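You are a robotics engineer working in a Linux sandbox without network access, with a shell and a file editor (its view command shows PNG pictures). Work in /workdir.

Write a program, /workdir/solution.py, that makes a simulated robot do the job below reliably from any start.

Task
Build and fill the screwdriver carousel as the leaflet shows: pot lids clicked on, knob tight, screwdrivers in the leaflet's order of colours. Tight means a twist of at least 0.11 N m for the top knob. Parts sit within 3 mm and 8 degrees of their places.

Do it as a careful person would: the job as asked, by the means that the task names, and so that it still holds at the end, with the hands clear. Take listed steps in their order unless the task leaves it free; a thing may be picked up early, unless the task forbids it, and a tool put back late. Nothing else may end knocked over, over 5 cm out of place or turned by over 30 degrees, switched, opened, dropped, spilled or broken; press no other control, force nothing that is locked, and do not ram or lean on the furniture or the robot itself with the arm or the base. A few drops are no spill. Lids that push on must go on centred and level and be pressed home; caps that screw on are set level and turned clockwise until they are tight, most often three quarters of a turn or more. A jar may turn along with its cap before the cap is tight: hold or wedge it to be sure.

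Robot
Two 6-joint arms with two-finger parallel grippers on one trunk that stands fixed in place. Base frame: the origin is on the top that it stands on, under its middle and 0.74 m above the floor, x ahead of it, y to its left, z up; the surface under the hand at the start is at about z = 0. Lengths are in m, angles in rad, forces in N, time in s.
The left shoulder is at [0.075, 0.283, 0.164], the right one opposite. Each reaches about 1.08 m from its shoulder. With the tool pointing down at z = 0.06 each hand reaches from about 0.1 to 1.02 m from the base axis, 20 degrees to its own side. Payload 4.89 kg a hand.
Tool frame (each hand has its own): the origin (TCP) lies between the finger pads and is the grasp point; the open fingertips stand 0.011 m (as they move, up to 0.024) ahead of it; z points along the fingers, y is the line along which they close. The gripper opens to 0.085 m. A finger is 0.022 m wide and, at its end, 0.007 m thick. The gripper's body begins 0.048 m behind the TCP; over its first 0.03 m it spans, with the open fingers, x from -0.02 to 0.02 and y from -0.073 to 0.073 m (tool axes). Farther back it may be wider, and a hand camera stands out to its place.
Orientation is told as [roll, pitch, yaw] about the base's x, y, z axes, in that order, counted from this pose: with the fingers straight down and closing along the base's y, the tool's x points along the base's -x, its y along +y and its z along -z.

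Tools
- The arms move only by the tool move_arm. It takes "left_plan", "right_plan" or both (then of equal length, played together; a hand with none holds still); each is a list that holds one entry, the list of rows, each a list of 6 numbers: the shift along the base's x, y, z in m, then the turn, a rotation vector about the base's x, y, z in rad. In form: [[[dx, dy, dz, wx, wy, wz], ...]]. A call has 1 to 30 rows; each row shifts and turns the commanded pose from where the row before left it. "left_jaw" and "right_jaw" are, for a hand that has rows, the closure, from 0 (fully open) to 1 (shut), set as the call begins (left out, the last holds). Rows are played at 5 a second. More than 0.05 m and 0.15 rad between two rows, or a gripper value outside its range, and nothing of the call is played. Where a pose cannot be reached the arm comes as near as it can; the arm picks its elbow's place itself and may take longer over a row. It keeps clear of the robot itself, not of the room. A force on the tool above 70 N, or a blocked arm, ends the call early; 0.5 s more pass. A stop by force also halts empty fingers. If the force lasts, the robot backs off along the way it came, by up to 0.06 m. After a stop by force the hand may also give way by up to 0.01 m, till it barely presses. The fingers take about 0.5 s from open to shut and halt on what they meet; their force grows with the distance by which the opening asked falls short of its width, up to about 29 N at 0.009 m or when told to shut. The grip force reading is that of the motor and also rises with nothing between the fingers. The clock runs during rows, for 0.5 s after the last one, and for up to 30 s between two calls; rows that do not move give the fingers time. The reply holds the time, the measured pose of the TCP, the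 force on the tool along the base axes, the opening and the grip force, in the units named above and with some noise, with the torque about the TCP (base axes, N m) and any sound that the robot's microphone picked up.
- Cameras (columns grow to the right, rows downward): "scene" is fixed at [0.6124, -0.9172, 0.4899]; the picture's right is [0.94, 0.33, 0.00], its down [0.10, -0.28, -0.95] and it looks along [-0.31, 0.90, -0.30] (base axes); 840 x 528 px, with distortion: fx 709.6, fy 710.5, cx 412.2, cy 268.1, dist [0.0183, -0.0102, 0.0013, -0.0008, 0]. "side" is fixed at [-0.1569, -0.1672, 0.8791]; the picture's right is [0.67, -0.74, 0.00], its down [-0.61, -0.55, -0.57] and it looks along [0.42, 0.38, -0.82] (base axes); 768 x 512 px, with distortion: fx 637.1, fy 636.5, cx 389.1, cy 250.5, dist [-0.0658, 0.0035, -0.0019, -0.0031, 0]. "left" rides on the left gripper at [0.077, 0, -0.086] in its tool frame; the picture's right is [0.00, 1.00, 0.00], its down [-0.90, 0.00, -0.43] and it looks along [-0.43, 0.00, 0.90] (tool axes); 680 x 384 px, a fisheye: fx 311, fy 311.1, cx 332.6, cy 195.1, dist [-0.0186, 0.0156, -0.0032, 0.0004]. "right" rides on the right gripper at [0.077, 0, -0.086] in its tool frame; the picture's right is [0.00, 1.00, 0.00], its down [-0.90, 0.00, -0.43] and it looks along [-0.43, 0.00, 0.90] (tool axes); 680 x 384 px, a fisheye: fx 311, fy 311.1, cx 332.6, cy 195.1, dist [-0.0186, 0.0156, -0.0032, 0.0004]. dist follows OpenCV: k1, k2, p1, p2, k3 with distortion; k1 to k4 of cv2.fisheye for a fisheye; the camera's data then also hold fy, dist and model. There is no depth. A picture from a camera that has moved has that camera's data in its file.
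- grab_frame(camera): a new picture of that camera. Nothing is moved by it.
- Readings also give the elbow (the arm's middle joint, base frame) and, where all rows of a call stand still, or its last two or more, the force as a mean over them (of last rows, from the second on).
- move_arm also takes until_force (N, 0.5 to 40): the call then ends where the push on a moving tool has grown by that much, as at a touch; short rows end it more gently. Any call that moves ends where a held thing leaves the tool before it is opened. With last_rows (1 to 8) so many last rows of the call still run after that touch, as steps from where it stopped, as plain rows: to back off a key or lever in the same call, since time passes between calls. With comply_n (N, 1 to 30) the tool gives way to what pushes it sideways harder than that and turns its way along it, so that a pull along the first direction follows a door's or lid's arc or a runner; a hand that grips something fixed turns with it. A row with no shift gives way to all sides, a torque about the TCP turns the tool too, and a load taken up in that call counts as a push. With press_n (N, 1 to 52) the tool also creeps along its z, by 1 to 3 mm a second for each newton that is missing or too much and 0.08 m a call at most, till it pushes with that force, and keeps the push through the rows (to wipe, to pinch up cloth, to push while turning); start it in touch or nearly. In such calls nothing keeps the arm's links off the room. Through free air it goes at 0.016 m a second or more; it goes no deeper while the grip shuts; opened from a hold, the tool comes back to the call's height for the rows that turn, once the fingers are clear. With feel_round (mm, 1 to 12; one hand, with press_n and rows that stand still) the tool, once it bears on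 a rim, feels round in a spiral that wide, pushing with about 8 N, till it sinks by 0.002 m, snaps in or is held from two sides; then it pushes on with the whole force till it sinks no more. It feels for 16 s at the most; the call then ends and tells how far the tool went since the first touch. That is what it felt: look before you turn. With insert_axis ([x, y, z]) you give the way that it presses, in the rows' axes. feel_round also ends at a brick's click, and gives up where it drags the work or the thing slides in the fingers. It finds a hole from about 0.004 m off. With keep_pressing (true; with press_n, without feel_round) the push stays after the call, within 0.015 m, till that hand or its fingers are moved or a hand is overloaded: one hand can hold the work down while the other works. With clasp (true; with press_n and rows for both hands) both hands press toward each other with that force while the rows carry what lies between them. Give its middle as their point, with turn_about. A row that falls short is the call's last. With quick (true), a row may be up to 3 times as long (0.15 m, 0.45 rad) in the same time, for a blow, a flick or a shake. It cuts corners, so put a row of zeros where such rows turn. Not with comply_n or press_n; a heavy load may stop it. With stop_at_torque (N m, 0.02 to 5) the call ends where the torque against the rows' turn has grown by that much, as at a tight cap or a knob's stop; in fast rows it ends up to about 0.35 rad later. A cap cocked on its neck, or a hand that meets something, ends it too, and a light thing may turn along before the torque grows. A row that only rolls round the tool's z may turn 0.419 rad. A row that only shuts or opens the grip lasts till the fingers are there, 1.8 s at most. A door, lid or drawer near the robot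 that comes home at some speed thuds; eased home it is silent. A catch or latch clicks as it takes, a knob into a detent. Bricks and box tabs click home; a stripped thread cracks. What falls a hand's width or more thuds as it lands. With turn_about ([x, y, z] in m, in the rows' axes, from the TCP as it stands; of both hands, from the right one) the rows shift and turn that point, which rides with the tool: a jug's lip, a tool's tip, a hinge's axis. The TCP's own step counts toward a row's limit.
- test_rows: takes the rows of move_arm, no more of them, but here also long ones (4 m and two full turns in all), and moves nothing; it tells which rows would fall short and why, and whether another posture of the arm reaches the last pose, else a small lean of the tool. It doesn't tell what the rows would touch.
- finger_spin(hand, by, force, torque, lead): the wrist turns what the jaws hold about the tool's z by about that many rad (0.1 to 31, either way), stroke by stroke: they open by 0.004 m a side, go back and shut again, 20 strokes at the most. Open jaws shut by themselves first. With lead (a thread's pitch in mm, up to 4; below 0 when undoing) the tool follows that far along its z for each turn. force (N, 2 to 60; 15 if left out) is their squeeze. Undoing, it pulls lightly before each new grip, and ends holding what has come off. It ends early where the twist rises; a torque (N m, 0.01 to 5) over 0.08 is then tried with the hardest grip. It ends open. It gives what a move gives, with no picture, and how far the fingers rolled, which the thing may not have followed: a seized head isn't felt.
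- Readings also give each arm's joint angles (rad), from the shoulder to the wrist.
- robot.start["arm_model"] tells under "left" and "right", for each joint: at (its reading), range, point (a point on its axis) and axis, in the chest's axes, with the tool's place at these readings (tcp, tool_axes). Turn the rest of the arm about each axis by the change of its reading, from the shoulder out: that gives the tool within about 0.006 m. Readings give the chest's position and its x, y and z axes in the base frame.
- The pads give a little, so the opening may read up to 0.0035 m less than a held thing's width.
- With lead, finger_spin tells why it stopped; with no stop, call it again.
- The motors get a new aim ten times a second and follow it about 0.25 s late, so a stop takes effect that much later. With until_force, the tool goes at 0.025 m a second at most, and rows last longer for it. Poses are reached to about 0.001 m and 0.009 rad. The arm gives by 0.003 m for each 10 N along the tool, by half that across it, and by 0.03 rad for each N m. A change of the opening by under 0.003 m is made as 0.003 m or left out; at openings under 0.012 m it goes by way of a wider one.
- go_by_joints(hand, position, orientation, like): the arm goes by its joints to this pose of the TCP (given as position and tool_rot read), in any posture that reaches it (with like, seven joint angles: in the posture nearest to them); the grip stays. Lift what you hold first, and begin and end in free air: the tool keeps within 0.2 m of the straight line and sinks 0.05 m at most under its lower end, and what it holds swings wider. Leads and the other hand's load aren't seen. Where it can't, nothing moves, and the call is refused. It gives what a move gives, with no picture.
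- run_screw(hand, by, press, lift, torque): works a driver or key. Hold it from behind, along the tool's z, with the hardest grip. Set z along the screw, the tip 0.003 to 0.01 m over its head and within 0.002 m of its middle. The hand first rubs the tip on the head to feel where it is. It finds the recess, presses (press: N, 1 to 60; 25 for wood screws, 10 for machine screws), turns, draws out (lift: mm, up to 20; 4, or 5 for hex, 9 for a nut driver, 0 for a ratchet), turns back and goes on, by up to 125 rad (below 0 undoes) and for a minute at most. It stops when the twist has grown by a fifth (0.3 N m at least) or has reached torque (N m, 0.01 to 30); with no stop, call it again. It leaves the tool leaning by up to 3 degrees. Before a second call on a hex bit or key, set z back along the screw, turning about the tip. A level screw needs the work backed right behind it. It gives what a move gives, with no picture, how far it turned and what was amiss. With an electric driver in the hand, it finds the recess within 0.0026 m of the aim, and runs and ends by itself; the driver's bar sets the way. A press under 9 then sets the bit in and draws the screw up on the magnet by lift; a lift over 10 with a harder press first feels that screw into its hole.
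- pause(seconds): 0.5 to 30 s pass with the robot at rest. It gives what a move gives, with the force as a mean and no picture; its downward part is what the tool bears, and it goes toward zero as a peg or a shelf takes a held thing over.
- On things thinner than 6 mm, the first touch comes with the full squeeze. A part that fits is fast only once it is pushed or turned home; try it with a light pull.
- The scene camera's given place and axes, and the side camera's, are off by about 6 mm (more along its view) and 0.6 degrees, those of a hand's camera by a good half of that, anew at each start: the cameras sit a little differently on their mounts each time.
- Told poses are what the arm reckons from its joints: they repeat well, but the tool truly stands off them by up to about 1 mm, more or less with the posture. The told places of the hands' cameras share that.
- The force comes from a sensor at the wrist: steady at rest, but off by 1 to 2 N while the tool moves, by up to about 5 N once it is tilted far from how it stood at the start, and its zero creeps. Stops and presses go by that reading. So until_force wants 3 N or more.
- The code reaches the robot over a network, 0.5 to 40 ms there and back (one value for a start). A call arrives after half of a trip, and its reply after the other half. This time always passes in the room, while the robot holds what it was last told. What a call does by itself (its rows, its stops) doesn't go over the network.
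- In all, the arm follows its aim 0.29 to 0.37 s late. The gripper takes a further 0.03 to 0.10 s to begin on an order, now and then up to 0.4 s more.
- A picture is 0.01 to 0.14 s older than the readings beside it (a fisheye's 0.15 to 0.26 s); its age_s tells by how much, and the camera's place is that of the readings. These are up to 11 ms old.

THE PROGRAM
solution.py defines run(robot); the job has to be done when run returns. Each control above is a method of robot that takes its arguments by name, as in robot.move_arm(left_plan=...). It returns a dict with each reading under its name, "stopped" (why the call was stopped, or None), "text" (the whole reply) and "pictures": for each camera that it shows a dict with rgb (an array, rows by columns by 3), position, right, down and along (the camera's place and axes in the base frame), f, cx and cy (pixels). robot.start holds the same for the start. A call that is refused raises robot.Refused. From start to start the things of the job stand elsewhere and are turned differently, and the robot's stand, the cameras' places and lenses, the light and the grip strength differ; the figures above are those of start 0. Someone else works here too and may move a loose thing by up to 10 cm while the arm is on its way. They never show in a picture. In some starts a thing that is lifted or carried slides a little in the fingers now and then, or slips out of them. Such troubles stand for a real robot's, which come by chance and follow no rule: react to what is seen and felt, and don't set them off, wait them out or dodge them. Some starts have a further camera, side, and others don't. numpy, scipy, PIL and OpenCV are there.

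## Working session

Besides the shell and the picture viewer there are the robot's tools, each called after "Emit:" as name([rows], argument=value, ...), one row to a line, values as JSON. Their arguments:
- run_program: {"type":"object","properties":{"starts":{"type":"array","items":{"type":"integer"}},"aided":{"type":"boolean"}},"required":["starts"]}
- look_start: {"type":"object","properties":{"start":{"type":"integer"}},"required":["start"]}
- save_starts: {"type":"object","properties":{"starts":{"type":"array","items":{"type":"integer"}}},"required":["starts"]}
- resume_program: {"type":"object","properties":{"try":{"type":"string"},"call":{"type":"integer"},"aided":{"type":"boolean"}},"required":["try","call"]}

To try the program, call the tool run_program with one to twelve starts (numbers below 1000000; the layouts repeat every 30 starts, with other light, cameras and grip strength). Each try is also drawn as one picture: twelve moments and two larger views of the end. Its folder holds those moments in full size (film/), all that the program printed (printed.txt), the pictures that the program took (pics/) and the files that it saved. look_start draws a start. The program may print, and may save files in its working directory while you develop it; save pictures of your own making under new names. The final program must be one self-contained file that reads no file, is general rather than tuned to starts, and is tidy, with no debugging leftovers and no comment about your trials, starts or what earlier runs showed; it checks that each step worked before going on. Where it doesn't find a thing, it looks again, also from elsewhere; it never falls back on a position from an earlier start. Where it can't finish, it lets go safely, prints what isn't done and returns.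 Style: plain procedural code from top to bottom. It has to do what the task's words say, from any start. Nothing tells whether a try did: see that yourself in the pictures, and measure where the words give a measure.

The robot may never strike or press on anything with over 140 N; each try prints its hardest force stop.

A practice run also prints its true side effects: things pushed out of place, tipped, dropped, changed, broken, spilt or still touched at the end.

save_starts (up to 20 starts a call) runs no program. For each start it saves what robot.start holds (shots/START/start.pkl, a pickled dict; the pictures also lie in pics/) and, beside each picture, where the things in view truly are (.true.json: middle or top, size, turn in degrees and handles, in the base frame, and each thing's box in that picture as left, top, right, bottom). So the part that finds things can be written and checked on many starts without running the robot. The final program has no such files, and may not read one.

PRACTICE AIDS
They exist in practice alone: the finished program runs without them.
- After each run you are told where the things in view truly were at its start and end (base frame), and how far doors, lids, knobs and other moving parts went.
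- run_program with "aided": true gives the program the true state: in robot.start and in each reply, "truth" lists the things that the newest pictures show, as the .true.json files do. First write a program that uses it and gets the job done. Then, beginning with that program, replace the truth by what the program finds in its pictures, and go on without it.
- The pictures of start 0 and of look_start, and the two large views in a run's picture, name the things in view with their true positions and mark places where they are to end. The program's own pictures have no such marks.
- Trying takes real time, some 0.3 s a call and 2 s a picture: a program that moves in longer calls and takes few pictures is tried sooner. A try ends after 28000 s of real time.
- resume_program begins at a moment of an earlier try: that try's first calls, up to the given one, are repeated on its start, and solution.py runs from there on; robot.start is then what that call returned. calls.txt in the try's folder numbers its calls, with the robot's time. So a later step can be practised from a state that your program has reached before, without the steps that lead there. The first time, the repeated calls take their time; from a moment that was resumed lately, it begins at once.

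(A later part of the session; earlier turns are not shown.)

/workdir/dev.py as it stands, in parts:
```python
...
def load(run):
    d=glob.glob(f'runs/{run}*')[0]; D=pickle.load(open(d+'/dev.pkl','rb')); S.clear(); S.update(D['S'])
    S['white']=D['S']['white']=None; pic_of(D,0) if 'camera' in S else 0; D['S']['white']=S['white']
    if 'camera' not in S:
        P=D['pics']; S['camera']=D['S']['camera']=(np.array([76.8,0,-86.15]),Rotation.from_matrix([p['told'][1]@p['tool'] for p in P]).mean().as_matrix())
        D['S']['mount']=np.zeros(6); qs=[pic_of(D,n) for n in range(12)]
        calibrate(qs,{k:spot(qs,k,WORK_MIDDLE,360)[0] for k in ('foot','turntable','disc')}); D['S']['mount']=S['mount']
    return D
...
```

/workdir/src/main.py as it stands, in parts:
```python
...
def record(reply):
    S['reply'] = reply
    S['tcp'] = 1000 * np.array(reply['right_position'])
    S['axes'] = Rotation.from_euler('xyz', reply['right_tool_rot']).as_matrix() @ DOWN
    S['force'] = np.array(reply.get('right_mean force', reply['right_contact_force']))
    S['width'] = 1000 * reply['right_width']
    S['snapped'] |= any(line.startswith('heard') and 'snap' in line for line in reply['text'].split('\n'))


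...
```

Emit:
run_program(starts=[220,223,226,228,231,232,234,237])

```text
start 220: the program ran to its end; ended at 1176 s after 568 calls; force stops 0; side effects: none; picture: runs/028_start220/film.png
truly, at the start (base frame, m): carousel foot middle [0.269, 0.127, 0.066], turned -88.0 degrees; thrust bearing middle [0.058, 0.288, 0.005], turned 21.0 degrees; lower turntable middle [0.455, 0.078, 0.013], turned -99.0 degrees; screw pot middle [0.158, 0.212, 0.012], turned -169.0 degrees; screw pot middle [0.153, 0.08, 0.012], turned -142.0 degrees; screw pot middle [0.236, -0.02, 0.012], turned 35.0 degrees; column middle [0.499, -0.064, 0.025], turned -90.0 degrees; holder disc middle [0.427, 0.357, 0.01], turned -61.0 degrees; red screwdriver middle [0.294, 0.334, 0.06], turned -91.0 degrees; orange screwdriver middle [0.249, 0.293, 0.06], turned -91.0 degrees; yellow screwdriver middle [0.293, 0.25, 0.06], turned -91.0 degrees; green screwdriver middle [0.25, 0.377, 0.06], turned -91.0 degrees; teal screwdriver middle [0.294, 0.376, 0.06], turned -91.0 degrees; blue screwdriver middle [0.25, 0.335, 0.06], turned -91.0 degrees; purple screwdriver middle [0.293, 0.292, 0.06], turned -91.0 degrees; pink screwdriver middle [0.249, 0.251, 0.06], turned -91.0 degrees
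truly, at the end (base frame, m): carousel foot middle [0.269, 0.127, 0.066], turned -88.0 degrees; thrust bearing middle [0.269, 0.127, 0.017], turned -23.0 degrees; lower turntable middle [0.269, 0.127, 0.034], turned -83.0 degrees; screw pot middle [0.286, 0.167, 0.037], turned 31.0 degrees; screw pot middle [0.226, 0.121, 0.037], turned 142.0 degrees; screw pot middle [0.295, 0.092, 0.037], turned -179.0 degrees; column middle [0.269, 0.127, 0.072], turned -93.0 degrees; holder disc middle [0.269, 0.127, 0.106], turned -57.0 degrees; red screwdriver middle [0.259, 0.083, 0.12], turned -43.0 degrees; orange screwdriver middle [0.231, 0.102, 0.12], turned -85.0 degrees; yellow screwdriver middle [0.225, 0.136, 0.12], turned -129.0 degrees; green screwdriver middle [0.244, 0.164, 0.12], turned 151.0 degrees; teal screwdriver middle [0.278, 0.17, 0.12], turned 25.0 degrees; blue screwdriver middle [0.306, 0.151, 0.12], turned 104.0 degrees; purple screwdriver middle [0.312, 0.117, 0.12], turned 53.0 degrees; pink screwdriver middle [0.293, 0.089, 0.12], turned -2.0 degrees
The carousel is built and filled.

start 223: the program ran to its end; ended at 1239 s after 610 calls; force stops 0; side effects: none; picture: runs/028_start223/film.png
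truly, at the start (base frame, m): carousel foot middle [0.295, 0.128, 0.066], turned -89.0 degrees; thrust bearing middle [0.48, 0.322, 0.005], turned 172.0 degrees; lower turntable middle [0.462, 0.083, 0.013], turned -3.0 degrees; screw pot middle [0.097, -0.086, 0.012], turned 85.0 degrees; screw pot middle [0.169, -0.031, 0.012], turned -52.0 degrees; screw pot middle [0.385, -0.032, 0.012], turned -146.0 degrees; column middle [0.493, -0.048, 0.025], turned -57.0 degrees; holder disc middle [0.346, 0.331, 0.01], turned 17.0 degrees; red screwdriver middle [0.17, 0.213, 0.06], turned -128.0 degrees; orange screwdriver middle [0.11, 0.201, 0.06], turned -122.0 degrees; yellow screwdriver middle [0.124, 0.142, 0.06], turned -123.0 degrees; green screwdriver middle [0.155, 0.272, 0.06], turned -124.0 degrees; teal screwdriver middle [0.192, 0.248, 0.06], turned -131.0 degrees; blue screwdriver middle [0.132, 0.236, 0.06], turned -127.0 degrees; purple screwdriver middle [0.147, 0.177, 0.06], turned -123.0 degrees; pink screwdriver middle [0.087, 0.166, 0.06], turned -124.0 degrees
truly, at the end (base frame, m): carousel foot middle [0.294, 0.128, 0.066], turned -97.0 degrees; thrust bearing middle [0.294, 0.128, 0.017], turned 167.0 degrees; lower turntable middle [0.294, 0.128, 0.034], turned -51.0 degrees; screw pot middle [0.26, 0.101, 0.037], turned 4.0 degrees; screw pot middle [0.286, 0.172, 0.037], turned -123.0 degrees; screw pot middle [0.335, 0.113, 0.037], turned -34.0 degrees; column middle [0.294, 0.128, 0.072], turned -22.0 degrees; holder disc middle [0.294, 0.128, 0.106], turned -1.0 degrees; red screwdriver middle [0.293, 0.083, 0.12], turned -72.0 degrees; orange screwdriver middle [0.262, 0.097, 0.12], turned -125.0 degrees; yellow screwdriver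 middle [0.249, 0.129, 0.12], turned -151.0 degrees; green screwdriver middle [0.262, 0.16, 0.12], turned 127.0 degrees; teal screwdriver middle [0.294, 0.173, 0.12], turned 160.0 degrees; blue screwdriver middle [0.326, 0.159, 0.12], turned 66.0 degrees; purple screwdriver middle [0.339, 0.127, 0.12], turned 64.0 degrees; pink screwdriver middle [0.325, 0.096, 0.12], turned -97.0 degrees
The carousel is built and filled.

start 226: the program ran to its end; ended at 1192 s after 566 calls; force stops 0; side effects: none; picture: runs/028_start226/film.png
truly, at the start (base frame, m): carousel foot middle [0.231, 0.11, 0.066], turned -88.0 degrees; thrust bearing middle [0.423, 0.229, 0.005], turned -57.0 degrees; lower turntable middle [0.393, 0.06, 0.013], turned -90.0 degrees; screw pot middle [0.359, 0.226, 0.012], turned -162.0 degrees; screw pot middle [0.151, -0.056, 0.012], turned 14.0 degrees; screw pot middle [0.3, 0.238, 0.012], turned 179.0 degrees; column middle [0.357, -0.044, 0.025], turned -70.0 degrees; holder disc middle [0.386, 0.391, 0.01], turned -14.0 degrees; red screwdriver middle [0.226, 0.342, 0.06], turned -101.0 degrees; orange screwdriver middle [0.175, 0.309, 0.06], turned -101.0 degrees; yellow screwdriver middle [0.21, 0.26, 0.06], turned -101.0 degrees; green screwdriver middle [0.192, 0.392, 0.06], turned -101.0 degrees; teal screwdriver middle [0.235, 0.383, 0.06], turned -101.0 degrees; blue screwdriver middle [0.183, 0.351, 0.06], turned -101.0 degrees; purple screwdriver middle [0.218, 0.301, 0.06], turned -101.0 degrees; pink screwdriver middle [0.166, 0.268, 0.06], turned -101.0 degrees
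truly, at the end (base frame, m): carousel foot middle [0.231, 0.11, 0.066], turned -93.0 degrees; thrust bearing middle [0.232, 0.11, 0.017], turned -59.0 degrees; lower turntable middle [0.232, 0.11, 0.034], turned -77.0 degrees; screw pot middle [0.262, 0.078, 0.037], turned -65.0 degrees; screw pot middle [0.189, 0.1, 0.037], turned -60.0 degrees; screw pot middle [0.245, 0.152, 0.037], turned 31.0 degrees; column middle [0.231, 0.11, 0.072], turned -57.0 degrees; holder disc middle [0.231, 0.109, 0.106], turned -11.0 degrees; red screwdriver middle [0.222, 0.065, 0.12], turned -53.0 degrees; orange screwdriver middle [0.194, 0.084, 0.12], turned -100.0 degrees; yellow screwdriver middle [0.187, 0.118, 0.12], turned -140.0 degrees; green screwdriver middle [0.206, 0.147, 0.12], turned 78.0 degrees; teal screwdriver middle [0.24, 0.153, 0.12], turned 169.0 degrees; blue screwdriver middle [0.268, 0.134, 0.12], turned 54.0 degrees; purple screwdriver middle [0.275, 0.1, 0.12], turned 38.0 degrees; pink screwdriver middle [0.256, 0.072, 0.12], turned -10.0 degrees
The carousel is built and filled.

start 228: the program ran to its end; ended at 1160 s after 551 calls; force stops 0; side effects: none; picture: runs/028_start228/film.png
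truly, at the start (base frame, m): carousel foot middle [0.282, 0.124, 0.066], turned -94.0 degrees; thrust bearing middle [0.493, 0.206, 0.005], turned -107.0 degrees; lower turntable middle [0.449, 0.09, 0.013], turned -89.0 degrees; screw pot middle [0.085, 0.001, 0.012], turned -85.0 degrees; screw pot middle [0.301, -0.042, 0.012], turned -76.0 degrees; screw pot middle [0.125, 0.104, 0.012], turned -135.0 degrees; column middle [0.349, -0.003, 0.025], turned -3.0 degrees; holder disc middle [0.442, 0.345, 0.01], turned 169.0 degrees; red screwdriver middle [0.336, 0.329, 0.06], turned -93.0 degrees; orange screwdriver middle [0.289, 0.29, 0.06], turned -93.0 degrees; yellow screwdriver middle [0.331, 0.245, 0.06], turned -93.0 degrees; green screwdriver middle [0.295, 0.374, 0.06], turned -93.0 degrees; teal screwdriver middle [0.338, 0.371, 0.06], turned -93.0 degrees; blue screwdriver middle [0.292, 0.332, 0.06], turned -93.0 degrees; purple screwdriver middle [0.333, 0.287, 0.06], turned -93.0 degrees; pink screwdriver middle [0.287, 0.248, 0.06], turned -93.0 degrees
truly, at the end (base frame, m): carousel foot middle [0.282, 0.124, 0.066], turned -94.0 degrees; thrust bearing middle [0.282, 0.124, 0.017], turned -103.0 degrees; lower turntable middle [0.282, 0.124, 0.034], turned -73.0 degrees; screw pot middle [0.24, 0.111, 0.037], turned 115.0 degrees; screw pot middle [0.291, 0.167, 0.037], turned 158.0 degrees; screw pot middle [0.314, 0.094, 0.037], turned -65.0 degrees; column middle [0.282, 0.124, 0.072], turned 13.0 degrees; holder disc middle [0.282, 0.124, 0.106], turned 171.0 degrees; red screwdriver middle [0.275, 0.08, 0.12], turned -30.0 degrees; orange screwdriver middle [0.246, 0.098, 0.12], turned -79.0 degrees; yellow screwdriver middle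 [0.237, 0.131, 0.12], turned -120.0 degrees; green screwdriver middle [0.255, 0.16, 0.12], turned 152.0 degrees; teal screwdriver middle [0.288, 0.168, 0.12], turned -158.0 degrees; blue screwdriver middle [0.318, 0.151, 0.12], turned 104.0 degrees; purple screwdriver middle [0.326, 0.117, 0.12], turned 60.0 degrees; pink screwdriver middle [0.308, 0.087, 0.12], turned 8.0 degrees
The carousel is built and filled.

start 231: the program ran to its end; ended at 1184 s after 579 calls; force stops 0; side effects: none; picture: runs/028_start231/film.png
truly, at the start (base frame, m): carousel foot middle [0.28, 0.115, 0.066], turned -90.0 degrees; thrust bearing middle [0.214, 0.432, 0.005], turned -139.0 degrees; lower turntable middle [0.458, 0.065, 0.013], turned -92.0 degrees; screw pot middle [0.269, -0.027, 0.012], turned 49.0 degrees; screw pot middle [0.204, -0.064, 0.012], turned -100.0 degrees; screw pot middle [0.421, -0.048, 0.012], turned 135.0 degrees; column middle [0.463, 0.169, 0.025], turned -136.0 degrees; holder disc middle [0.412, 0.289, 0.01], turned 6.0 degrees; red screwdriver middle [0.294, 0.313, 0.06], turned -93.0 degrees; orange screwdriver middle [0.248, 0.273, 0.06], turned -93.0 degrees; yellow screwdriver middle [0.289, 0.229, 0.06], turned -93.0 degrees; green screwdriver middle [0.252, 0.357, 0.06], turned -93.0 degrees; teal screwdriver middle [0.296, 0.355, 0.06], turned -93.0 degrees; blue screwdriver middle [0.25, 0.315, 0.06], turned -93.0 degrees; purple screwdriver middle [0.292, 0.271, 0.06], turned -93.0 degrees; pink screwdriver middle [0.245, 0.231, 0.06], turned -93.0 degrees
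truly, at the end (base frame, m): carousel foot middle [0.28, 0.114, 0.066], turned -92.0 degrees; thrust bearing middle [0.28, 0.114, 0.017], turned 123.0 degrees; lower turntable middle [0.28, 0.114, 0.034], turned -76.0 degrees; screw pot middle [0.31, 0.083, 0.037], turned 163.0 degrees; screw pot middle [0.238, 0.104, 0.037], turned -178.0 degrees; screw pot middle [0.292, 0.156, 0.037], turned -6.0 degrees; column middle [0.279, 0.114, 0.072], turned -128.0 degrees; holder disc middle [0.279, 0.114, 0.106], turned 6.0 degrees; red screwdriver middle [0.285, 0.069, 0.12], turned -22.0 degrees; orange screwdriver middle [0.251, 0.079, 0.12], turned -66.0 degrees; yellow screwdriver middle [0.235, 0.109, 0.12], turned -105.0 degrees; green screwdriver middle [0.244, 0.142, 0.12], turned 174.0 degrees; teal screwdriver middle [0.274, 0.158, 0.12], turned 42.0 degrees; blue screwdriver middle [0.308, 0.149, 0.12], turned 114.0 degrees; purple screwdriver middle [0.324, 0.119, 0.12], turned -52.0 degrees; pink screwdriver middle [0.314, 0.086, 0.12], turned 19.0 degrees
The carousel is built and filled.

start 232: the program ran to its end; ended at 1299 s after 627 calls; force stops 0; side effects: none; picture: runs/028_start232/film.png
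truly, at the start (base frame, m): carousel foot middle [0.284, 0.201, 0.066], turned -88.0 degrees; thrust bearing middle [0.477, 0.359, 0.005], turned 172.0 degrees; lower turntable middle [0.448, 0.164, 0.013], turned -83.0 degrees; screw pot middle [0.093, 0.225, 0.012], turned -13.0 degrees; screw pot middle [0.054, 0.13, 0.012], turned -167.0 degrees; screw pot middle [0.328, 0.059, 0.012], turned -137.0 degrees; column middle [0.474, 0.04, 0.025], turned -76.0 degrees; holder disc middle [0.377, 0.511, 0.01], turned -92.0 degrees; red screwdriver middle [0.26, 0.452, 0.06], turned -82.0 degrees; orange screwdriver middle [0.222, 0.405, 0.06], turned -82.0 degrees; yellow screwdriver middle [0.271, 0.369, 0.06], turned -82.0 degrees; green screwdriver middle [0.211, 0.488, 0.06], turned -82.0 degrees; teal screwdriver middle [0.254, 0.494, 0.06], turned -82.0 degrees; blue screwdriver middle [0.216, 0.447, 0.06], turned -82.0 degrees; purple screwdriver middle [0.266, 0.411, 0.06], turned -82.0 degrees; pink screwdriver middle [0.227, 0.363, 0.06], turned -82.0 degrees
truly, at the end (base frame, m): carousel foot middle [0.284, 0.201, 0.066], turned -88.0 degrees; thrust bearing middle [0.284, 0.201, 0.017], turned 172.0 degrees; lower turntable middle [0.284, 0.201, 0.034], turned -60.0 degrees; screw pot middle [0.284, 0.245, 0.037], turned -156.0 degrees; screw pot middle [0.246, 0.179, 0.037], turned 48.0 degrees; screw pot middle [0.322, 0.18, 0.037], turned -25.0 degrees; column middle [0.284, 0.201, 0.072], turned 67.0 degrees; holder disc middle [0.284, 0.201, 0.106], turned -99.0 degrees; red screwdriver middle [0.276, 0.157, 0.12], turned -39.0 degrees; orange screwdriver middle [0.247, 0.175, 0.12], turned -75.0 degrees; yellow screwdriver middle [0.239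, 0.209, 0.12], turned -119.0 degrees; green screwdriver middle [0.257, 0.238, 0.12], turned 150.0 degrees; teal screwdriver middle [0.292, 0.245, 0.12], turned 8.0 degrees; blue screwdriver middle [0.32, 0.228, 0.12], turned 110.0 degrees; purple screwdriver middle [0.328, 0.194, 0.12], turned 61.0 degrees; pink screwdriver middle [0.31, 0.165, 0.12], turned 5.0 degrees
The carousel is built and filled.

start 234: the program ran to its end; ended at 1138 s after 544 calls; force stops 0; side effects: none; picture: runs/028_start234/film.png
truly, at the start (base frame, m): carousel foot middle [0.286, 0.104, 0.066], turned -88.0 degrees; thrust bearing middle [0.042, 0.207, 0.005], turned 14.0 degrees; lower turntable middle [0.451, 0.033, 0.013], turned -95.0 degrees; screw pot middle [0.15, 0.01, 0.012], turned 44.0 degrees; screw pot middle [0.096, 0.008, 0.012], turned 63.0 degrees; screw pot middle [0.32, -0.007, 0.012], turned -127.0 degrees; column middle [0.404, 0.157, 0.025], turned -87.0 degrees; holder disc middle [0.43, 0.372, 0.01], turned -102.0 degrees; red screwdriver middle [0.281, 0.299, 0.06], turned -91.0 degrees; orange screwdriver middle [0.236, 0.258, 0.06], turned -91.0 degrees; yellow screwdriver middle [0.279, 0.215, 0.06], turned -91.0 degrees; green screwdriver middle [0.238, 0.342, 0.06], turned -91.0 degrees; teal screwdriver middle [0.282, 0.341, 0.06], turned -91.0 degrees; blue screwdriver middle [0.237, 0.3, 0.06], turned -91.0 degrees; purple screwdriver middle [0.28, 0.257, 0.06], turned -91.0 degrees; pink screwdriver middle [0.235, 0.216, 0.06], turned -91.0 degrees
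truly, at the end (base frame, m): carousel foot middle [0.286, 0.104, 0.066], turned -88.0 degrees; thrust bearing middle [0.286, 0.103, 0.017], turned -70.0 degrees; lower turntable middle [0.286, 0.104, 0.034], turned -71.0 degrees; screw pot middle [0.294, 0.147, 0.037], turned -100.0 degrees; screw pot middle [0.245, 0.09, 0.037], turned -86.0 degrees; screw pot middle [0.318, 0.075, 0.037], turned -5.0 degrees; column middle [0.286, 0.104, 0.072], turned -83.0 degrees; holder disc middle [0.286, 0.103, 0.106], turned -98.0 degrees; red screwdriver middle [0.279, 0.059, 0.12], turned -38.0 degrees; orange screwdriver middle [0.25, 0.077, 0.12], turned -82.0 degrees; yellow screwdriver middle [0.241, 0.11, 0.12], turned -117.0 degrees; green screwdriver middle [0.258, 0.139, 0.12], turned 153.0 degrees; teal screwdriver middle [0.292, 0.148, 0.12], turned -176.0 degrees; blue screwdriver middle [0.322, 0.13, 0.12], turned 108.0 degrees; purple screwdriver middle [0.33, 0.097, 0.12], turned 57.0 degrees; pink screwdriver middle [0.312, 0.067, 0.12], turned 7.0 degrees
The carousel is built and filled.

start 237: the program ran to its end; ended at 1191 s after 565 calls; force stops 0; side effects: none; picture: runs/028_start237/film.png
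truly, at the start (base frame, m): carousel foot middle [0.27, 0.105, 0.066], turned -91.0 degrees; thrust bearing middle [0.5, 0.298, 0.005], turned -79.0 degrees; lower turntable middle [0.443, 0.06, 0.013], turned -90.0 degrees; screw pot middle [0.371, -0.042, 0.012], turned -11.0 degrees; screw pot middle [0.077, 0.033, 0.012], turned 65.0 degrees; screw pot middle [0.493, -0.045, 0.012], turned -93.0 degrees; column middle [0.462, 0.251, 0.025], turned 2.0 degrees; holder disc middle [0.37, 0.346, 0.01], turned -5.0 degrees; red screwdriver middle [0.254, 0.335, 0.06], turned -83.0 degrees; orange screwdriver middle [0.216, 0.288, 0.06], turned -83.0 degrees; yellow screwdriver middle [0.265, 0.252, 0.06], turned -83.0 degrees; green screwdriver middle [0.205, 0.371, 0.06], turned -83.0 degrees; teal screwdriver middle [0.249, 0.377, 0.06], turned -83.0 degrees; blue screwdriver middle [0.21, 0.33, 0.06], turned -83.0 degrees; purple screwdriver middle [0.259, 0.294, 0.06], turned -83.0 degrees; pink screwdriver middle [0.221, 0.246, 0.06], turned -83.0 degrees
truly, at the end (base frame, m): carousel foot middle [0.27, 0.105, 0.066], turned -93.0 degrees; thrust bearing middle [0.27, 0.105, 0.017], turned -61.0 degrees; lower turntable middle [0.27, 0.105, 0.034], turned -74.0 degrees; screw pot middle [0.302, 0.075, 0.037], turned 113.0 degrees; screw pot middle [0.281, 0.148, 0.037], turned 121.0 degrees; screw pot middle [0.229, 0.093, 0.037], turned -94.0 degrees; column middle [0.27, 0.105, 0.072], turned 4.0 degrees; holder disc middle [0.27, 0.105, 0.106], turned -8.0 degrees; red screwdriver middle [0.264, 0.06, 0.12], turned -31.0 degrees; orange screwdriver middle [0.234, 0.078, 0.12], turned -76.0 degrees; yellow screwdriver middle [0.226, 0.111, 0.12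], turned -115.0 degrees; green screwdriver middle [0.243, 0.14, 0.12], turned -176.0 degrees; teal screwdriver middle [0.276, 0.149, 0.12], turned 32.0 degrees; blue screwdriver middle [0.306, 0.132, 0.12], turned 110.0 degrees; purple screwdriver middle [0.314, 0.098, 0.12], turned 58.0 degrees; pink screwdriver middle [0.297, 0.069, 0.12], turned 19.0 degrees
The carousel is built and filled.
```

View /workdir/runs/028_start223/film.png

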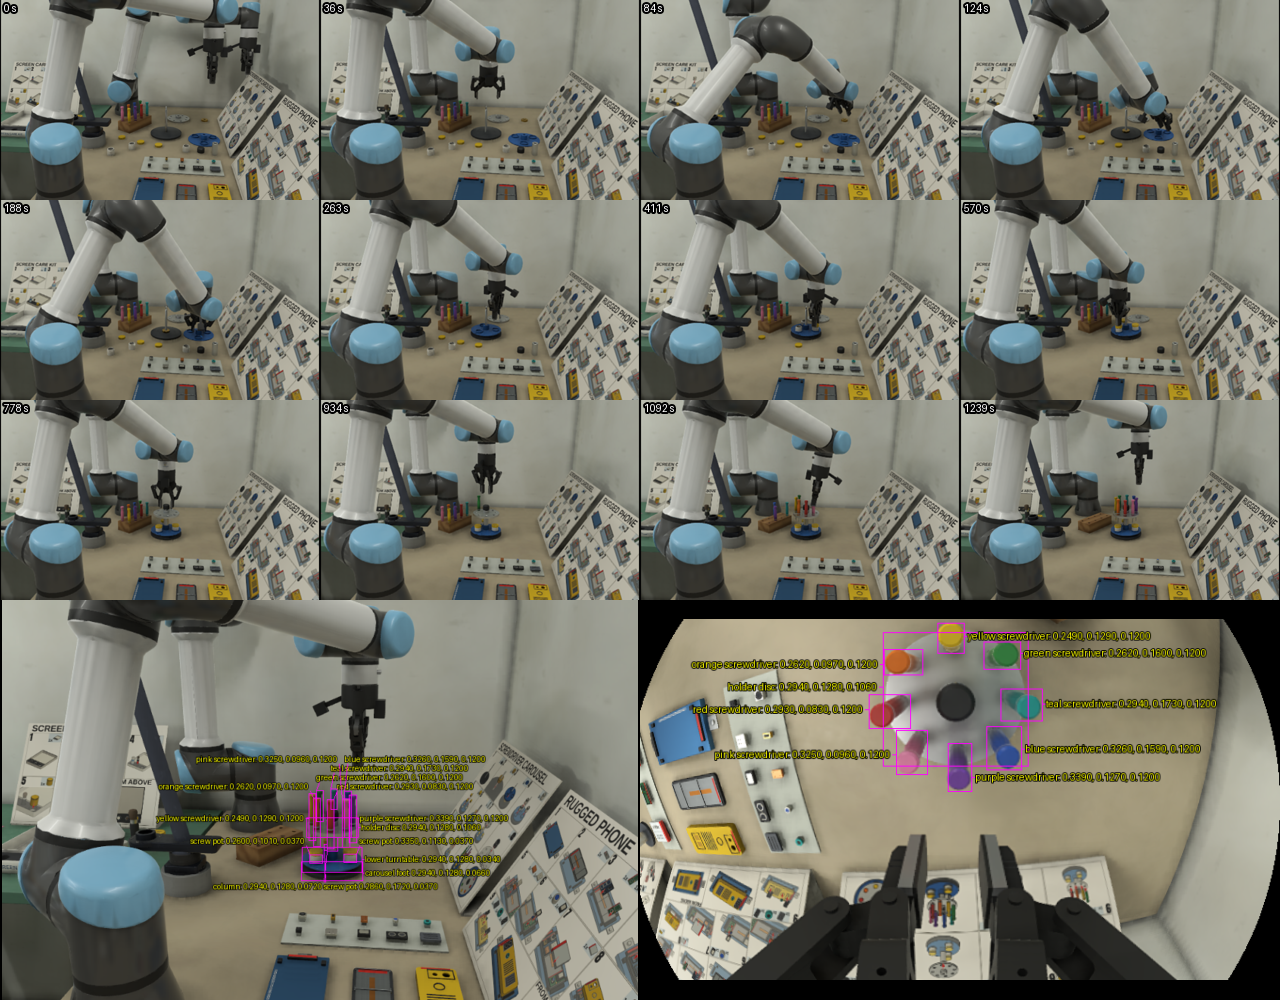

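```bash
cd /workdir && ls runs/028_start223 runs/028_start223/film; ls runs/028_start223/pics | wc -l; head -5 runs/028_start223/calls.txt | cut -c1-300; grep -n -A8 finger_spin runs/028_start223/calls.txt | cut -c1-260 | tail -16; cat t8.py
```

```text
runs/028_start223:
calls.txt
film
film.png
pics
printed.txt
solution.py

runs/028_start223/film:
00_0s.png
01_36s.png
02_84s.png
03_124s.png
04_188s.png
05_263s.png
06_411s.png
07_570s.png
08_778s.png
09_934s.png
10_1092s.png
11_1239s.png
228
1 6.7 s move_arm
2 10.3 s move_arm
3 12.6 s move_arm
4 15.8 s move_arm
5 18.5 s move_arm
388:388 778.1 s finger_spin
389:389 839.6 s finger_spin
390:390 873.2 s finger_spin
391-391 875.5 s move_arm
392-392 876.9 s move_arm
393-393 878.2 s move_arm
394-394 879.4 s move_arm
395-395 880.7 s move_arm
396-396 881.9 s move_arm
397-397 883.2 s move_arm
398-398 884.4 s move_arm
from dev import *
def mosaic(run,k=.62):
    D=load(run); pics=[pic_of(D,n) for n in range(12)]
    G=grid(WORK_MIDDLE+5*UP,350,1/k)[::-1]; out=np.zeros(G.shape,np.uint8); best=np.full(G.shape[:2],1e9)
    for p in pics[:8]:
        px=project(p,G); d=np.linalg.norm(G[...,:2]-p['eye'][:2],axis=2)+1e6*(sample(p['clear'],px)<.99)
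        m=d<np.minimum(best,1e5); out[m]=sample(raw(p),px)[m]; best[m]=d[m]
    for t in D['pics'][-1]['loose'] if len(D['pics'])>12 and 0 else (D['pics'][12]['loose'] if len(D['pics'])>12 else D['S']['loose']):
        if t['place'] is not None and t['kind'] not in COLOURS:
            q=(int((t['place'][0]-310+350)*k),int((190+350-t['place'][1])*k)); cv2.circle(out,q,int(22*k),(0,0,255),1); cv2.putText(out,t['kind'][:3],(q[0]+10,q[1]-8),0,.4,(0,0,255),1)
    return out
if __name__=='__main__':
    sheet([mosaic(r) for r in sys.argv[1:]],'v/a.png',3,435,sys.argv[1:])
```

Emit:
run_program(starts=[3001,4142,5254,6367,7479,8592,9705,10827])

```text
start 3001: the program ran to its end; ended at 1130 s after 553 calls; force stops 0; side effects: none; picture: runs/029_start3001/film.png
truly, at the start (base frame, m): carousel foot middle [0.286, 0.101, 0.066], turned -91.0 degrees; thrust bearing middle [0.367, 0.23, 0.005], turned 111.0 degrees; lower turntable middle [0.454, 0.075, 0.013], turned -87.0 degrees; screw pot middle [0.212, -0.026, 0.012], turned 174.0 degrees; screw pot middle [0.507, -0.046, 0.012], turned 22.0 degrees; screw pot middle [0.157, -0.033, 0.012], turned 151.0 degrees; column middle [0.332, -0.018, 0.025], turned 109.0 degrees; holder disc middle [0.462, 0.405, 0.01], turned 176.0 degrees; red screwdriver middle [0.282, 0.311, 0.06], turned -92.0 degrees; orange screwdriver middle [0.236, 0.271, 0.06], turned -92.0 degrees; yellow screwdriver middle [0.278, 0.227, 0.06], turned -92.0 degrees; green screwdriver middle [0.239, 0.355, 0.06], turned -92.0 degrees; teal screwdriver middle [0.283, 0.353, 0.06], turned -92.0 degrees; blue screwdriver middle [0.238, 0.313, 0.06], turned -92.0 degrees; purple screwdriver middle [0.28, 0.269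, 0.06], turned -92.0 degrees; pink screwdriver middle [0.234, 0.229, 0.06], turned -92.0 degrees
truly, at the end (base frame, m): carousel foot middle [0.286, 0.101, 0.066], turned -90.0 degrees; thrust bearing middle [0.287, 0.101, 0.017], turned 77.0 degrees; lower turntable middle [0.287, 0.101, 0.034], turned -71.0 degrees; screw pot middle [0.32, 0.073, 0.037], turned -75.0 degrees; screw pot middle [0.246, 0.086, 0.037], turned 38.0 degrees; screw pot middle [0.295, 0.144, 0.037], turned 18.0 degrees; column middle [0.287, 0.101, 0.072], turned 122.0 degrees; holder disc middle [0.286, 0.101, 0.106], turned 166.0 degrees; red screwdriver middle [0.276, 0.057, 0.12], turned -47.0 degrees; orange screwdriver middle [0.248, 0.077, 0.12], turned -86.0 degrees; yellow screwdriver middle [0.243, 0.111, 0.12], turned -132.0 degrees; green screwdriver middle [0.263, 0.139, 0.12], turned 143.0 degrees; teal screwdriver middle [0.297, 0.144, 0.12], turned 23.0 degrees; blue screwdriver middle [0.325, 0.124, 0.12], turned 100.0 degrees; purple screwdriver middle [0.33, 0.09, 0.12], turned 47.0 degrees; pink screwdriver middle [0.31, 0.063, 0.12], turned -3.0 degrees
The carousel is built and filled.

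start 4142: the program ran to its end; ended at 1160 s after 572 calls; force stops 0; side effects: none; picture: runs/029_start4142/film.png
truly, at the start (base frame, m): carousel foot middle [0.28, 0.115, 0.066], turned -90.0 degrees; thrust bearing middle [0.474, 0.291, 0.005], turned -73.0 degrees; lower turntable middle [0.443, 0.06, 0.013], turned -90.0 degrees; screw pot middle [0.157, 0.177, 0.012], turned 134.0 degrees; screw pot middle [0.221, -0.045, 0.012], turned 110.0 degrees; screw pot middle [0.328, -0.01, 0.012], turned 4.0 degrees; column middle [0.38, 0.18, 0.025], turned -172.0 degrees; holder disc middle [0.389, 0.398, 0.01], turned 0.0 degrees; red screwdriver middle [0.25, 0.327, 0.06], turned -116.0 degrees; orange screwdriver middle [0.192, 0.308, 0.06], turned -116.0 degrees; yellow screwdriver middle [0.213, 0.251, 0.06], turned -116.0 degrees; green screwdriver middle [0.229, 0.384, 0.06], turned -116.0 degrees; teal screwdriver middle [0.269, 0.364, 0.06], turned -116.0 degrees; blue screwdriver middle [0.211, 0.346, 0.06], turned -116.0 degrees; purple screwdriver middle [0.232, 0.289, 0.06], turned -116.0 degrees; pink screwdriver middle [0.174, 0.271, 0.06], turned -116.0 degrees
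truly, at the end (base frame, m): carousel foot middle [0.28, 0.115, 0.066], turned -90.0 degrees; thrust bearing middle [0.28, 0.115, 0.017], turned -73.0 degrees; lower turntable middle [0.28, 0.115, 0.034], turned -73.0 degrees; screw pot middle [0.29, 0.157, 0.037], turned -20.0 degrees; screw pot middle [0.238, 0.102, 0.037], turned 28.0 degrees; screw pot middle [0.312, 0.085, 0.037], turned 123.0 degrees; column middle [0.28, 0.115, 0.072], turned -167.0 degrees; holder disc middle [0.28, 0.114, 0.106], turned -9.0 degrees; red screwdriver middle [0.272, 0.07, 0.12], turned -63.0 degrees; orange screwdriver middle [0.243, 0.088, 0.12], turned -108.0 degrees; yellow screwdriver middle [0.235, 0.122, 0.12], turned -153.0 degrees; green screwdriver middle [0.253, 0.151, 0.12], turned 122.0 degrees; teal screwdriver middle [0.286, 0.159, 0.12], turned 164.0 degrees; blue screwdriver middle [0.316, 0.141, 0.12], turned 74.0 degrees; purple screwdriver middle [0.324, 0.107, 0.12], turned 31.0 degrees; pink screwdriver middle [0.306, 0.078, 0.12], turned -24.0 degrees
The carousel is built and filled.

start 5254: the program ran to its end; ended at 1191 s after 561 calls; force stops 0; side effects: none; picture: runs/029_start5254/film.png
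truly, at the start (base frame, m): carousel foot middle [0.221, 0.009, 0.066], turned 2.0 degrees; thrust bearing middle [0.3, 0.314, 0.005], turned -117.0 degrees; lower turntable middle [0.43, 0.092, 0.013], turned -88.0 degrees; screw pot middle [0.384, 0.2, 0.012], turned 145.0 degrees; screw pot middle [0.149, 0.191, 0.012], turned -136.0 degrees; screw pot middle [0.294, 0.167, 0.012], turned -76.0 degrees; column middle [0.224, 0.138, 0.025], turned 0.0 degrees; holder disc middle [0.428, 0.367, 0.01], turned -8.0 degrees; red screwdriver middle [0.219, 0.326, 0.06], turned -110.0 degrees; orange screwdriver middle [0.163, 0.302, 0.06], turned -110.0 degrees; yellow screwdriver middle [0.191, 0.247, 0.06], turned -110.0 degrees; green screwdriver middle [0.192, 0.381, 0.06], turned -110.0 degrees; teal screwdriver middle [0.233, 0.366, 0.06], turned -110.0 degrees; blue screwdriver middle [0.178, 0.341, 0.06], turned -110.0 degrees; purple screwdriver middle [0.205, 0.287, 0.06], turned -110.0 degrees; pink screwdriver middle [0.149, 0.262, 0.06], turned -110.0 degrees
truly, at the end (base frame, m): carousel foot middle [0.221, 0.009, 0.066], turned -2.0 degrees; thrust bearing middle [0.221, 0.009, 0.017], turned 136.0 degrees; lower turntable middle [0.221, 0.009, 0.034], turned -74.0 degrees; screw pot middle [0.232, 0.052, 0.037], turned 8.0 degrees; screw pot middle [0.179, -0.002, 0.037], turned -167.0 degrees; screw pot middle [0.253, -0.022, 0.037], turned 25.0 degrees; column middle [0.221, 0.009, 0.072], turned -20.0 degrees; holder disc middle [0.221, 0.009, 0.106], turned -20.0 degrees; red screwdriver middle [0.205, -0.033, 0.12], turned -75.0 degrees; orange screwdriver middle [0.18, -0.01, 0.12], turned -115.0 degrees; yellow screwdriver middle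 [0.178, 0.025, 0.12], turned -156.0 degrees; green screwdriver middle [0.202, 0.05, 0.12], turned 68.0 degrees; teal screwdriver middle [0.236, 0.051, 0.12], turned -14.0 degrees; blue screwdriver middle [0.262, 0.028, 0.12], turned 55.0 degrees; purple screwdriver middle [0.263, -0.007, 0.12], turned 19.0 degrees; pink screwdriver middle [0.239, -0.032, 0.12], turned -25.0 degrees
The carousel is built and filled.

start 6367: the program ran to its end; ended at 1198 s after 584 calls; force stops 0; side effects: none; picture: runs/029_start6367/film.png
truly, at the start (base frame, m): carousel foot middle [0.28, 0.115, 0.066], turned -90.0 degrees; thrust bearing middle [0.344, 0.221, 0.005], turned 87.0 degrees; lower turntable middle [0.439, 0.064, 0.013], turned -92.0 degrees; screw pot middle [0.086, 0.089, 0.012], turned -120.0 degrees; screw pot middle [0.117, 0.208, 0.012], turned -93.0 degrees; screw pot middle [0.263, -0.034, 0.012], turned 150.0 degrees; column middle [0.411, 0.249, 0.025], turned -90.0 degrees; holder disc middle [0.367, 0.42, 0.01], turned -32.0 degrees; red screwdriver middle [0.238, 0.355, 0.06], turned -83.0 degrees; orange screwdriver middle [0.2, 0.307, 0.06], turned -83.0 degrees; yellow screwdriver middle [0.249, 0.271, 0.06], turned -83.0 degrees; green screwdriver middle [0.189, 0.391, 0.06], turned -83.0 degrees; teal screwdriver middle [0.233, 0.396, 0.06], turned -83.0 degrees; blue screwdriver middle [0.194, 0.349, 0.06], turned -83.0 degrees; purple screwdriver middle [0.243, 0.313, 0.06], turned -83.0 degrees; pink screwdriver middle [0.205, 0.266, 0.06], turned -83.0 degrees
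truly, at the end (base frame, m): carousel foot middle [0.28, 0.115, 0.066], turned -91.0 degrees; thrust bearing middle [0.28, 0.115, 0.017], turned 103.0 degrees; lower turntable middle [0.28, 0.115, 0.034], turned -74.0 degrees; screw pot middle [0.239, 0.102, 0.037], turned 137.0 degrees; screw pot middle [0.29, 0.157, 0.037], turned 109.0 degrees; screw pot middle [0.311, 0.084, 0.037], turned -94.0 degrees; column middle [0.28, 0.115, 0.072], turned -87.0 degrees; holder disc middle [0.28, 0.114, 0.106], turned -35.0 degrees; red screwdriver middle [0.287, 0.07, 0.12], turned -14.0 degrees; orange screwdriver middle [0.254, 0.077, 0.12], turned -56.0 degrees; yellow screwdriver middle [0.236, 0.107, 0.12], turned -100.0 degrees; green screwdriver middle [0.243, 0.14, 0.12], turned 120.0 degrees; teal screwdriver middle [0.272, 0.158, 0.12], turned -143.0 degrees; blue screwdriver middle [0.306, 0.151, 0.12], turned 106.0 degrees; purple screwdriver middle [0.324, 0.122, 0.12], turned 113.0 degrees; pink screwdriver middle [0.316, 0.088, 0.12], turned 35.0 degrees
The carousel is built and filled.

start 7479: the program ran to its end; ended at 1183 s after 575 calls; force stops 0; side effects: none; picture: runs/029_start7479/film.png
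truly, at the start (base frame, m): carousel foot middle [0.28, 0.115, 0.066], turned -90.0 degrees; thrust bearing middle [0.429, -0.059, 0.005], turned 171.0 degrees; lower turntable middle [0.443, 0.059, 0.013], turned -81.0 degrees; screw pot middle [0.133, 0.115, 0.012], turned -17.0 degrees; screw pot middle [0.169, 0.035, 0.012], turned -119.0 degrees; screw pot middle [0.416, 0.261, 0.012], turned -166.0 degrees; column middle [0.49, -0.05, 0.025], turned -102.0 degrees; holder disc middle [0.362, 0.395, 0.01], turned -104.0 degrees; red screwdriver middle [0.238, 0.355, 0.06], turned -96.0 degrees; orange screwdriver middle [0.19, 0.318, 0.06], turned -96.0 degrees; yellow screwdriver middle [0.229, 0.271, 0.06], turned -96.0 degrees; green screwdriver middle [0.199, 0.401, 0.06], turned -96.0 degrees; teal screwdriver middle [0.243, 0.396, 0.06], turned -96.0 degrees; blue screwdriver middle [0.195, 0.359, 0.06], turned -96.0 degrees; purple screwdriver middle [0.234, 0.313, 0.06], turned -96.0 degrees; pink screwdriver middle [0.186, 0.276, 0.06], turned -96.0 degrees
truly, at the end (base frame, m): carousel foot middle [0.28, 0.115, 0.066], turned -91.0 degrees; thrust bearing middle [0.28, 0.114, 0.017], turned -67.0 degrees; lower turntable middle [0.28, 0.115, 0.034], turned -60.0 degrees; screw pot middle [0.279, 0.158, 0.037], turned 152.0 degrees; screw pot middle [0.318, 0.093, 0.037], turned -20.0 degrees; screw pot middle [0.242, 0.092, 0.037], turned 152.0 degrees; column middle [0.28, 0.115, 0.072], turned -72.0 degrees; holder disc middle [0.28, 0.114, 0.106], turned -99.0 degrees; red screwdriver middle [0.272, 0.07, 0.12], turned -34.0 degrees; orange screwdriver middle [0.243, 0.088, 0.12], turned -80.0 degrees; yellow screwdriver middle [0.235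, 0.122, 0.12], turned -122.0 degrees; green screwdriver middle [0.253, 0.151, 0.12], turned 83.0 degrees; teal screwdriver middle [0.286, 0.159, 0.12], turned -176.0 degrees; blue screwdriver middle [0.316, 0.141, 0.12], turned 71.0 degrees; purple screwdriver middle [0.324, 0.107, 0.12], turned 47.0 degrees; pink screwdriver middle [0.305, 0.078, 0.12], turned -2.0 degrees
The carousel is built and filled.

start 8592: the program ran to its end; ended at 1172 s after 549 calls; force stops 0; side effects: none; picture: runs/029_start8592/film.png
truly, at the start (base frame, m): carousel foot middle [0.28, 0.115, 0.066], turned -90.0 degrees; thrust bearing middle [0.356, 0.224, 0.005], turned -97.0 degrees; lower turntable middle [0.461, 0.056, 0.013], turned -92.0 degrees; screw pot middle [0.229, -0.029, 0.012], turned -37.0 degrees; screw pot middle [0.084, -0.063, 0.012], turned -5.0 degrees; screw pot middle [0.402, -0.061, 0.012], turned -165.0 degrees; column middle [0.308, -0.01, 0.025], turned 55.0 degrees; holder disc middle [0.435, 0.354, 0.01], turned 36.0 degrees; red screwdriver middle [0.244, 0.337, 0.06], turned -81.0 degrees; orange screwdriver middle [0.208, 0.288, 0.06], turned -81.0 degrees; yellow screwdriver middle [0.258, 0.254, 0.06], turned -81.0 degrees; green screwdriver middle [0.194, 0.371, 0.06], turned -81.0 degrees; teal screwdriver middle [0.238, 0.378, 0.06], turned -81.0 degrees; blue screwdriver middle [0.201, 0.33, 0.06], turned -81.0 degrees; purple screwdriver middle [0.251, 0.295, 0.06], turned -81.0 degrees; pink screwdriver middle [0.215, 0.247, 0.06], turned -81.0 degrees
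truly, at the end (base frame, m): carousel foot middle [0.28, 0.115, 0.066], turned -91.0 degrees; thrust bearing middle [0.28, 0.115, 0.017], turned -115.0 degrees; lower turntable middle [0.28, 0.115, 0.034], turned -75.0 degrees; screw pot middle [0.311, 0.084, 0.037], turned 74.0 degrees; screw pot middle [0.238, 0.103, 0.037], turned -102.0 degrees; screw pot middle [0.291, 0.157, 0.037], turned 51.0 degrees; column middle [0.28, 0.115, 0.072], turned 30.0 degrees; holder disc middle [0.28, 0.115, 0.106], turned 31.0 degrees; red screwdriver middle [0.269, 0.071, 0.12], turned -36.0 degrees; orange screwdriver middle [0.241, 0.092, 0.12], turned -76.0 degrees; yellow screwdriver middle [0.236, 0.126, 0.12], turned -114.0 degrees; green screwdriver middle [0.256, 0.153, 0.12], turned 114.0 degrees; teal screwdriver middle [0.291, 0.158, 0.12], turned -168.0 degrees; blue screwdriver middle [0.318, 0.138, 0.12], turned 108.0 degrees; purple screwdriver middle [0.323, 0.103, 0.12], turned 59.0 degrees; pink screwdriver middle [0.302, 0.076, 0.12], turned 13.0 degrees
The carousel is built and filled.

start 9705: the program ran to its end; ended at 1180 s after 562 calls; force stops 0; side effects: none; picture: runs/029_start9705/film.png
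truly, at the start (base frame, m): carousel foot middle [0.279, 0.105, 0.066], turned -89.0 degrees; thrust bearing middle [0.133, 0.099, 0.005], turned -88.0 degrees; lower turntable middle [0.461, 0.096, 0.013], turned -93.0 degrees; screw pot middle [0.23, -0.051, 0.012], turned 82.0 degrees; screw pot middle [0.12, 0.001, 0.012], turned -88.0 degrees; screw pot middle [0.387, -0.05, 0.012], turned -104.0 degrees; column middle [0.289, -0.007, 0.025], turned -133.0 degrees; holder disc middle [0.45, 0.363, 0.01], turned 64.0 degrees; red screwdriver middle [0.269, 0.337, 0.06], turned -90.0 degrees; orange screwdriver middle [0.225, 0.295, 0.06], turned -90.0 degrees; yellow screwdriver middle [0.269, 0.253, 0.06], turned -90.0 degrees; green screwdriver middle [0.224, 0.379, 0.06], turned -90.0 degrees; teal screwdriver middle [0.268, 0.379, 0.06], turned -90.0 degrees; blue screwdriver middle [0.225, 0.337, 0.06], turned -90.0 degrees; purple screwdriver middle [0.269, 0.295, 0.06], turned -90.0 degrees; pink screwdriver middle [0.225, 0.253, 0.06], turned -90.0 degrees
truly, at the end (base frame, m): carousel foot middle [0.279, 0.105, 0.066], turned -89.0 degrees; thrust bearing middle [0.28, 0.104, 0.017], turned -104.0 degrees; lower turntable middle [0.28, 0.105, 0.034], turned -76.0 degrees; screw pot middle [0.31, 0.073, 0.037], turned -171.0 degrees; screw pot middle [0.237, 0.094, 0.037], turned 124.0 degrees; screw pot middle [0.292, 0.147, 0.037], turned 110.0 degrees; column middle [0.28, 0.105, 0.072], turned -125.0 degrees; holder disc middle [0.279, 0.104, 0.106], turned 65.0 degrees; red screwdriver middle [0.294, 0.062, 0.12], turned -12.0 degrees; orange screwdriver middle [0.26, 0.064, 0.12], turned -51.0 degrees; yellow screwdriver middle [0.237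, 0.089, 0.12], turned -96.0 degrees; green screwdriver middle [0.239, 0.123, 0.12], turned 174.0 degrees; teal screwdriver middle [0.264, 0.147, 0.12], turned -135.0 degrees; blue screwdriver middle [0.298, 0.145, 0.12], turned 124.0 degrees; purple screwdriver middle [0.322, 0.119, 0.12], turned 107.0 degrees; pink screwdriver middle [0.32, 0.085, 0.12], turned 35.0 degrees
The carousel is built and filled.

start 10827: the program ran to its end; ended at 1215 s after 597 calls; force stops 0; side effects: none; picture: runs/029_start10827/film.png
truly, at the start (base frame, m): carousel foot middle [0.27, 0.105, 0.066], turned -91.0 degrees; thrust bearing middle [0.5, 0.298, 0.005], turned -79.0 degrees; lower turntable middle [0.443, 0.06, 0.013], turned -90.0 degrees; screw pot middle [0.371, -0.042, 0.012], turned -11.0 degrees; screw pot middle [0.077, 0.033, 0.012], turned 65.0 degrees; screw pot middle [0.493, -0.045, 0.012], turned -93.0 degrees; column middle [0.462, 0.251, 0.025], turned 2.0 degrees; holder disc middle [0.37, 0.346, 0.01], turned -5.0 degrees; red screwdriver middle [0.254, 0.335, 0.06], turned -83.0 degrees; orange screwdriver middle [0.216, 0.288, 0.06], turned -83.0 degrees; yellow screwdriver middle [0.265, 0.252, 0.06], turned -83.0 degrees; green screwdriver middle [0.205, 0.371, 0.06], turned -83.0 degrees; teal screwdriver middle [0.249, 0.377, 0.06], turned -83.0 degrees; blue screwdriver middle [0.21, 0.33, 0.06], turned -83.0 degrees; purple screwdriver middle [0.259, 0.294, 0.06], turned -83.0 degrees; pink screwdriver middle [0.221, 0.246, 0.06], turned -83.0 degrees
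truly, at the end (base frame, m): carousel foot middle [0.27, 0.104, 0.066], turned -93.0 degrees; thrust bearing middle [0.27, 0.104, 0.017], turned -59.0 degrees; lower turntable middle [0.27, 0.104, 0.034], turned -75.0 degrees; screw pot middle [0.301, 0.073, 0.037], turned 113.0 degrees; screw pot middle [0.281, 0.146, 0.037], turned 121.0 degrees; screw pot middle [0.228, 0.093, 0.037], turned -98.0 degrees; column middle [0.27, 0.104, 0.072], turned 4.0 degrees; holder disc middle [0.27, 0.104, 0.106], turned -11.0 degrees; red screwdriver middle [0.261, 0.06, 0.12], turned -30.0 degrees; orange screwdriver middle [0.232, 0.079, 0.12], turned -74.0 degrees; yellow screwdriver middle [0.226, 0.112, 0.12], turned -119.0 degrees; green screwdriver middle [0.244, 0.141, 0.12], turned 131.0 degrees; teal screwdriver middle [0.278, 0.148, 0.12], turned -163.0 degrees; blue screwdriver middle [0.307, 0.129, 0.12], turned 109.0 degrees; purple screwdriver middle [0.314, 0.095, 0.12], turned 60.0 degrees; pink screwdriver middle [0.295, 0.067, 0.12], turned 15.0 degrees
The carousel is built and filled.
```

```bash
cd /workdir && ls runs/028_start223/pics | head -30; ls v | head -60
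```

```text
000_left.json
000_left.png
000_right.json
000_right.png
000_scene.json
000_scene.png
000_side.json
000_side.png
009_right.json
009_right.png
011_right.json
011_right.png
013_right.json
013_right.png
016_right.json
016_right.png
018_right.json
018_right.png
020_right.json
020_right.png
023_right.json
023_right.png
025_right.json
025_right.png
030_right.json
030_right.png
034_right.json
034_right.png
038_right.json
038_right.png
a.png
all.png
b.png
b_017_start10.pkl
b_017_start22.pkl
b_017_start3.pkl
b_017_start4.pkl
b_017_start5.pkl
b_017_start6.pkl
b_017_start7.pkl
b_017_start8.pkl
b_017_start9.pkl
b_019_start11.pkl
b_019_start13.pkl
b_019_start16.pkl
b_019_start18.pkl
b_019_start21.pkl
b_019_start23.pkl
b_020_start71.pkl
b_020_start72.pkl
b_020_start74.pkl
b_020_start75.pkl
b_020_start77.pkl
b_020_start79.pkl
b_020_start80.pkl
b_020_start84.pkl
b_020_start85.pkl
b_020_start86.pkl
cal0.npy
cal1.npy
cal10.npy
cal11.npy
cal2.npy
cal3.npy
cal4.npy
cal5.npy
cal6.npy
cal7.npy
cal8.npy
cal9.npy
o1.txt
o2.txt
s_017_start10.pkl
s_017_start22.pkl
s_017_start3.pkl
s_017_start4.pkl
s_017_start5.pkl
s_017_start6.pkl
s_017_start7.pkl
s_017_start8.pkl
s_017_start9.pkl
s_019_start11.pkl
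s_019_start13.pkl
s_019_start16.pkl
s_019_start18.pkl
s_019_start21.pkl
s_019_start23.pkl
s_020_start71.pkl
s_020_start72.pkl
s_020_start74.pkl
```

```bash
cd /workdir && cat runs/02[89]_start*/calls.txt | awk '{ $1=""; $2=""; print }' | sort | uniq -c; cat runs/02[89]_start*/printed.txt | sort | uniq -c
python3 - <<'E'
import glob, cv2, numpy as np, json, os
runs=sorted(glob.glob('runs/028_start*'))+sorted(glob.glob('runs/029_start*'),key=lambda r:int(r.split('start')[1]))
tiles=[]
for r in runs:
    last=sorted(glob.glob(r+'/pics/*_right.png'))[-1]
    a=cv2.imread(last)[:260,170:510]
    f=cv2.imread(sorted(glob.glob(r+'/film/11_*'))[0])
    h,w=f.shape[:2]
    b=cv2.resize(f[int(h*.35):int(h*.9),int(w*.33):int(w*.68)],(260,260))
    t=np.hstack([b,a]); cv2.putText(t,r.split('start')[1],(4,16),0,.6,(0,0,255),2); tiles.append(t)
for k in range(2):
    T=tiles[8*k:8*k+8]
    cv2.imwrite('v/end%d.png'%k,np.vstack([np.hstack(T[i:i+2]) for i in range(0,8,2)]))
for r in runs:
    hi=[]
    for j in sorted(glob.glob(r+'/pics/*_right.json')):
        d=json.load(open(j)); n=int(os.path.basename(j)[:3])
        if n>45 and abs(d['position'][2]-.36)<.004: hi.append(n)
    print(r,len(glob.glob(r+'/pics/*_right.json')),hi)
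E
```

```text
     48   s finger_spin
   1657   s grab_frame
   7458   s move_arm
     16 The carousel is built and filled.
runs/028_start220 106 [109, 111, 114]
runs/028_start223 111 [84, 86, 88, 102, 104, 106]
runs/028_start226 102 []
runs/028_start228 101 []
runs/028_start231 103 []
runs/028_start232 112 [320, 322, 324, 379, 381, 383]
runs/028_start234 99 []
runs/028_start237 106 [59, 61, 63]
runs/029_start3001 101 []
runs/029_start4142 107 [168, 170, 172, 627]
runs/029_start5254 105 [58, 60, 63]
runs/029_start6367 105 [176, 178, 180]
runs/029_start7479 107 [237, 239, 241]
runs/029_start8592 101 []
runs/029_start9705 101 []
runs/029_start10827 106 [58, 60, 62]
```

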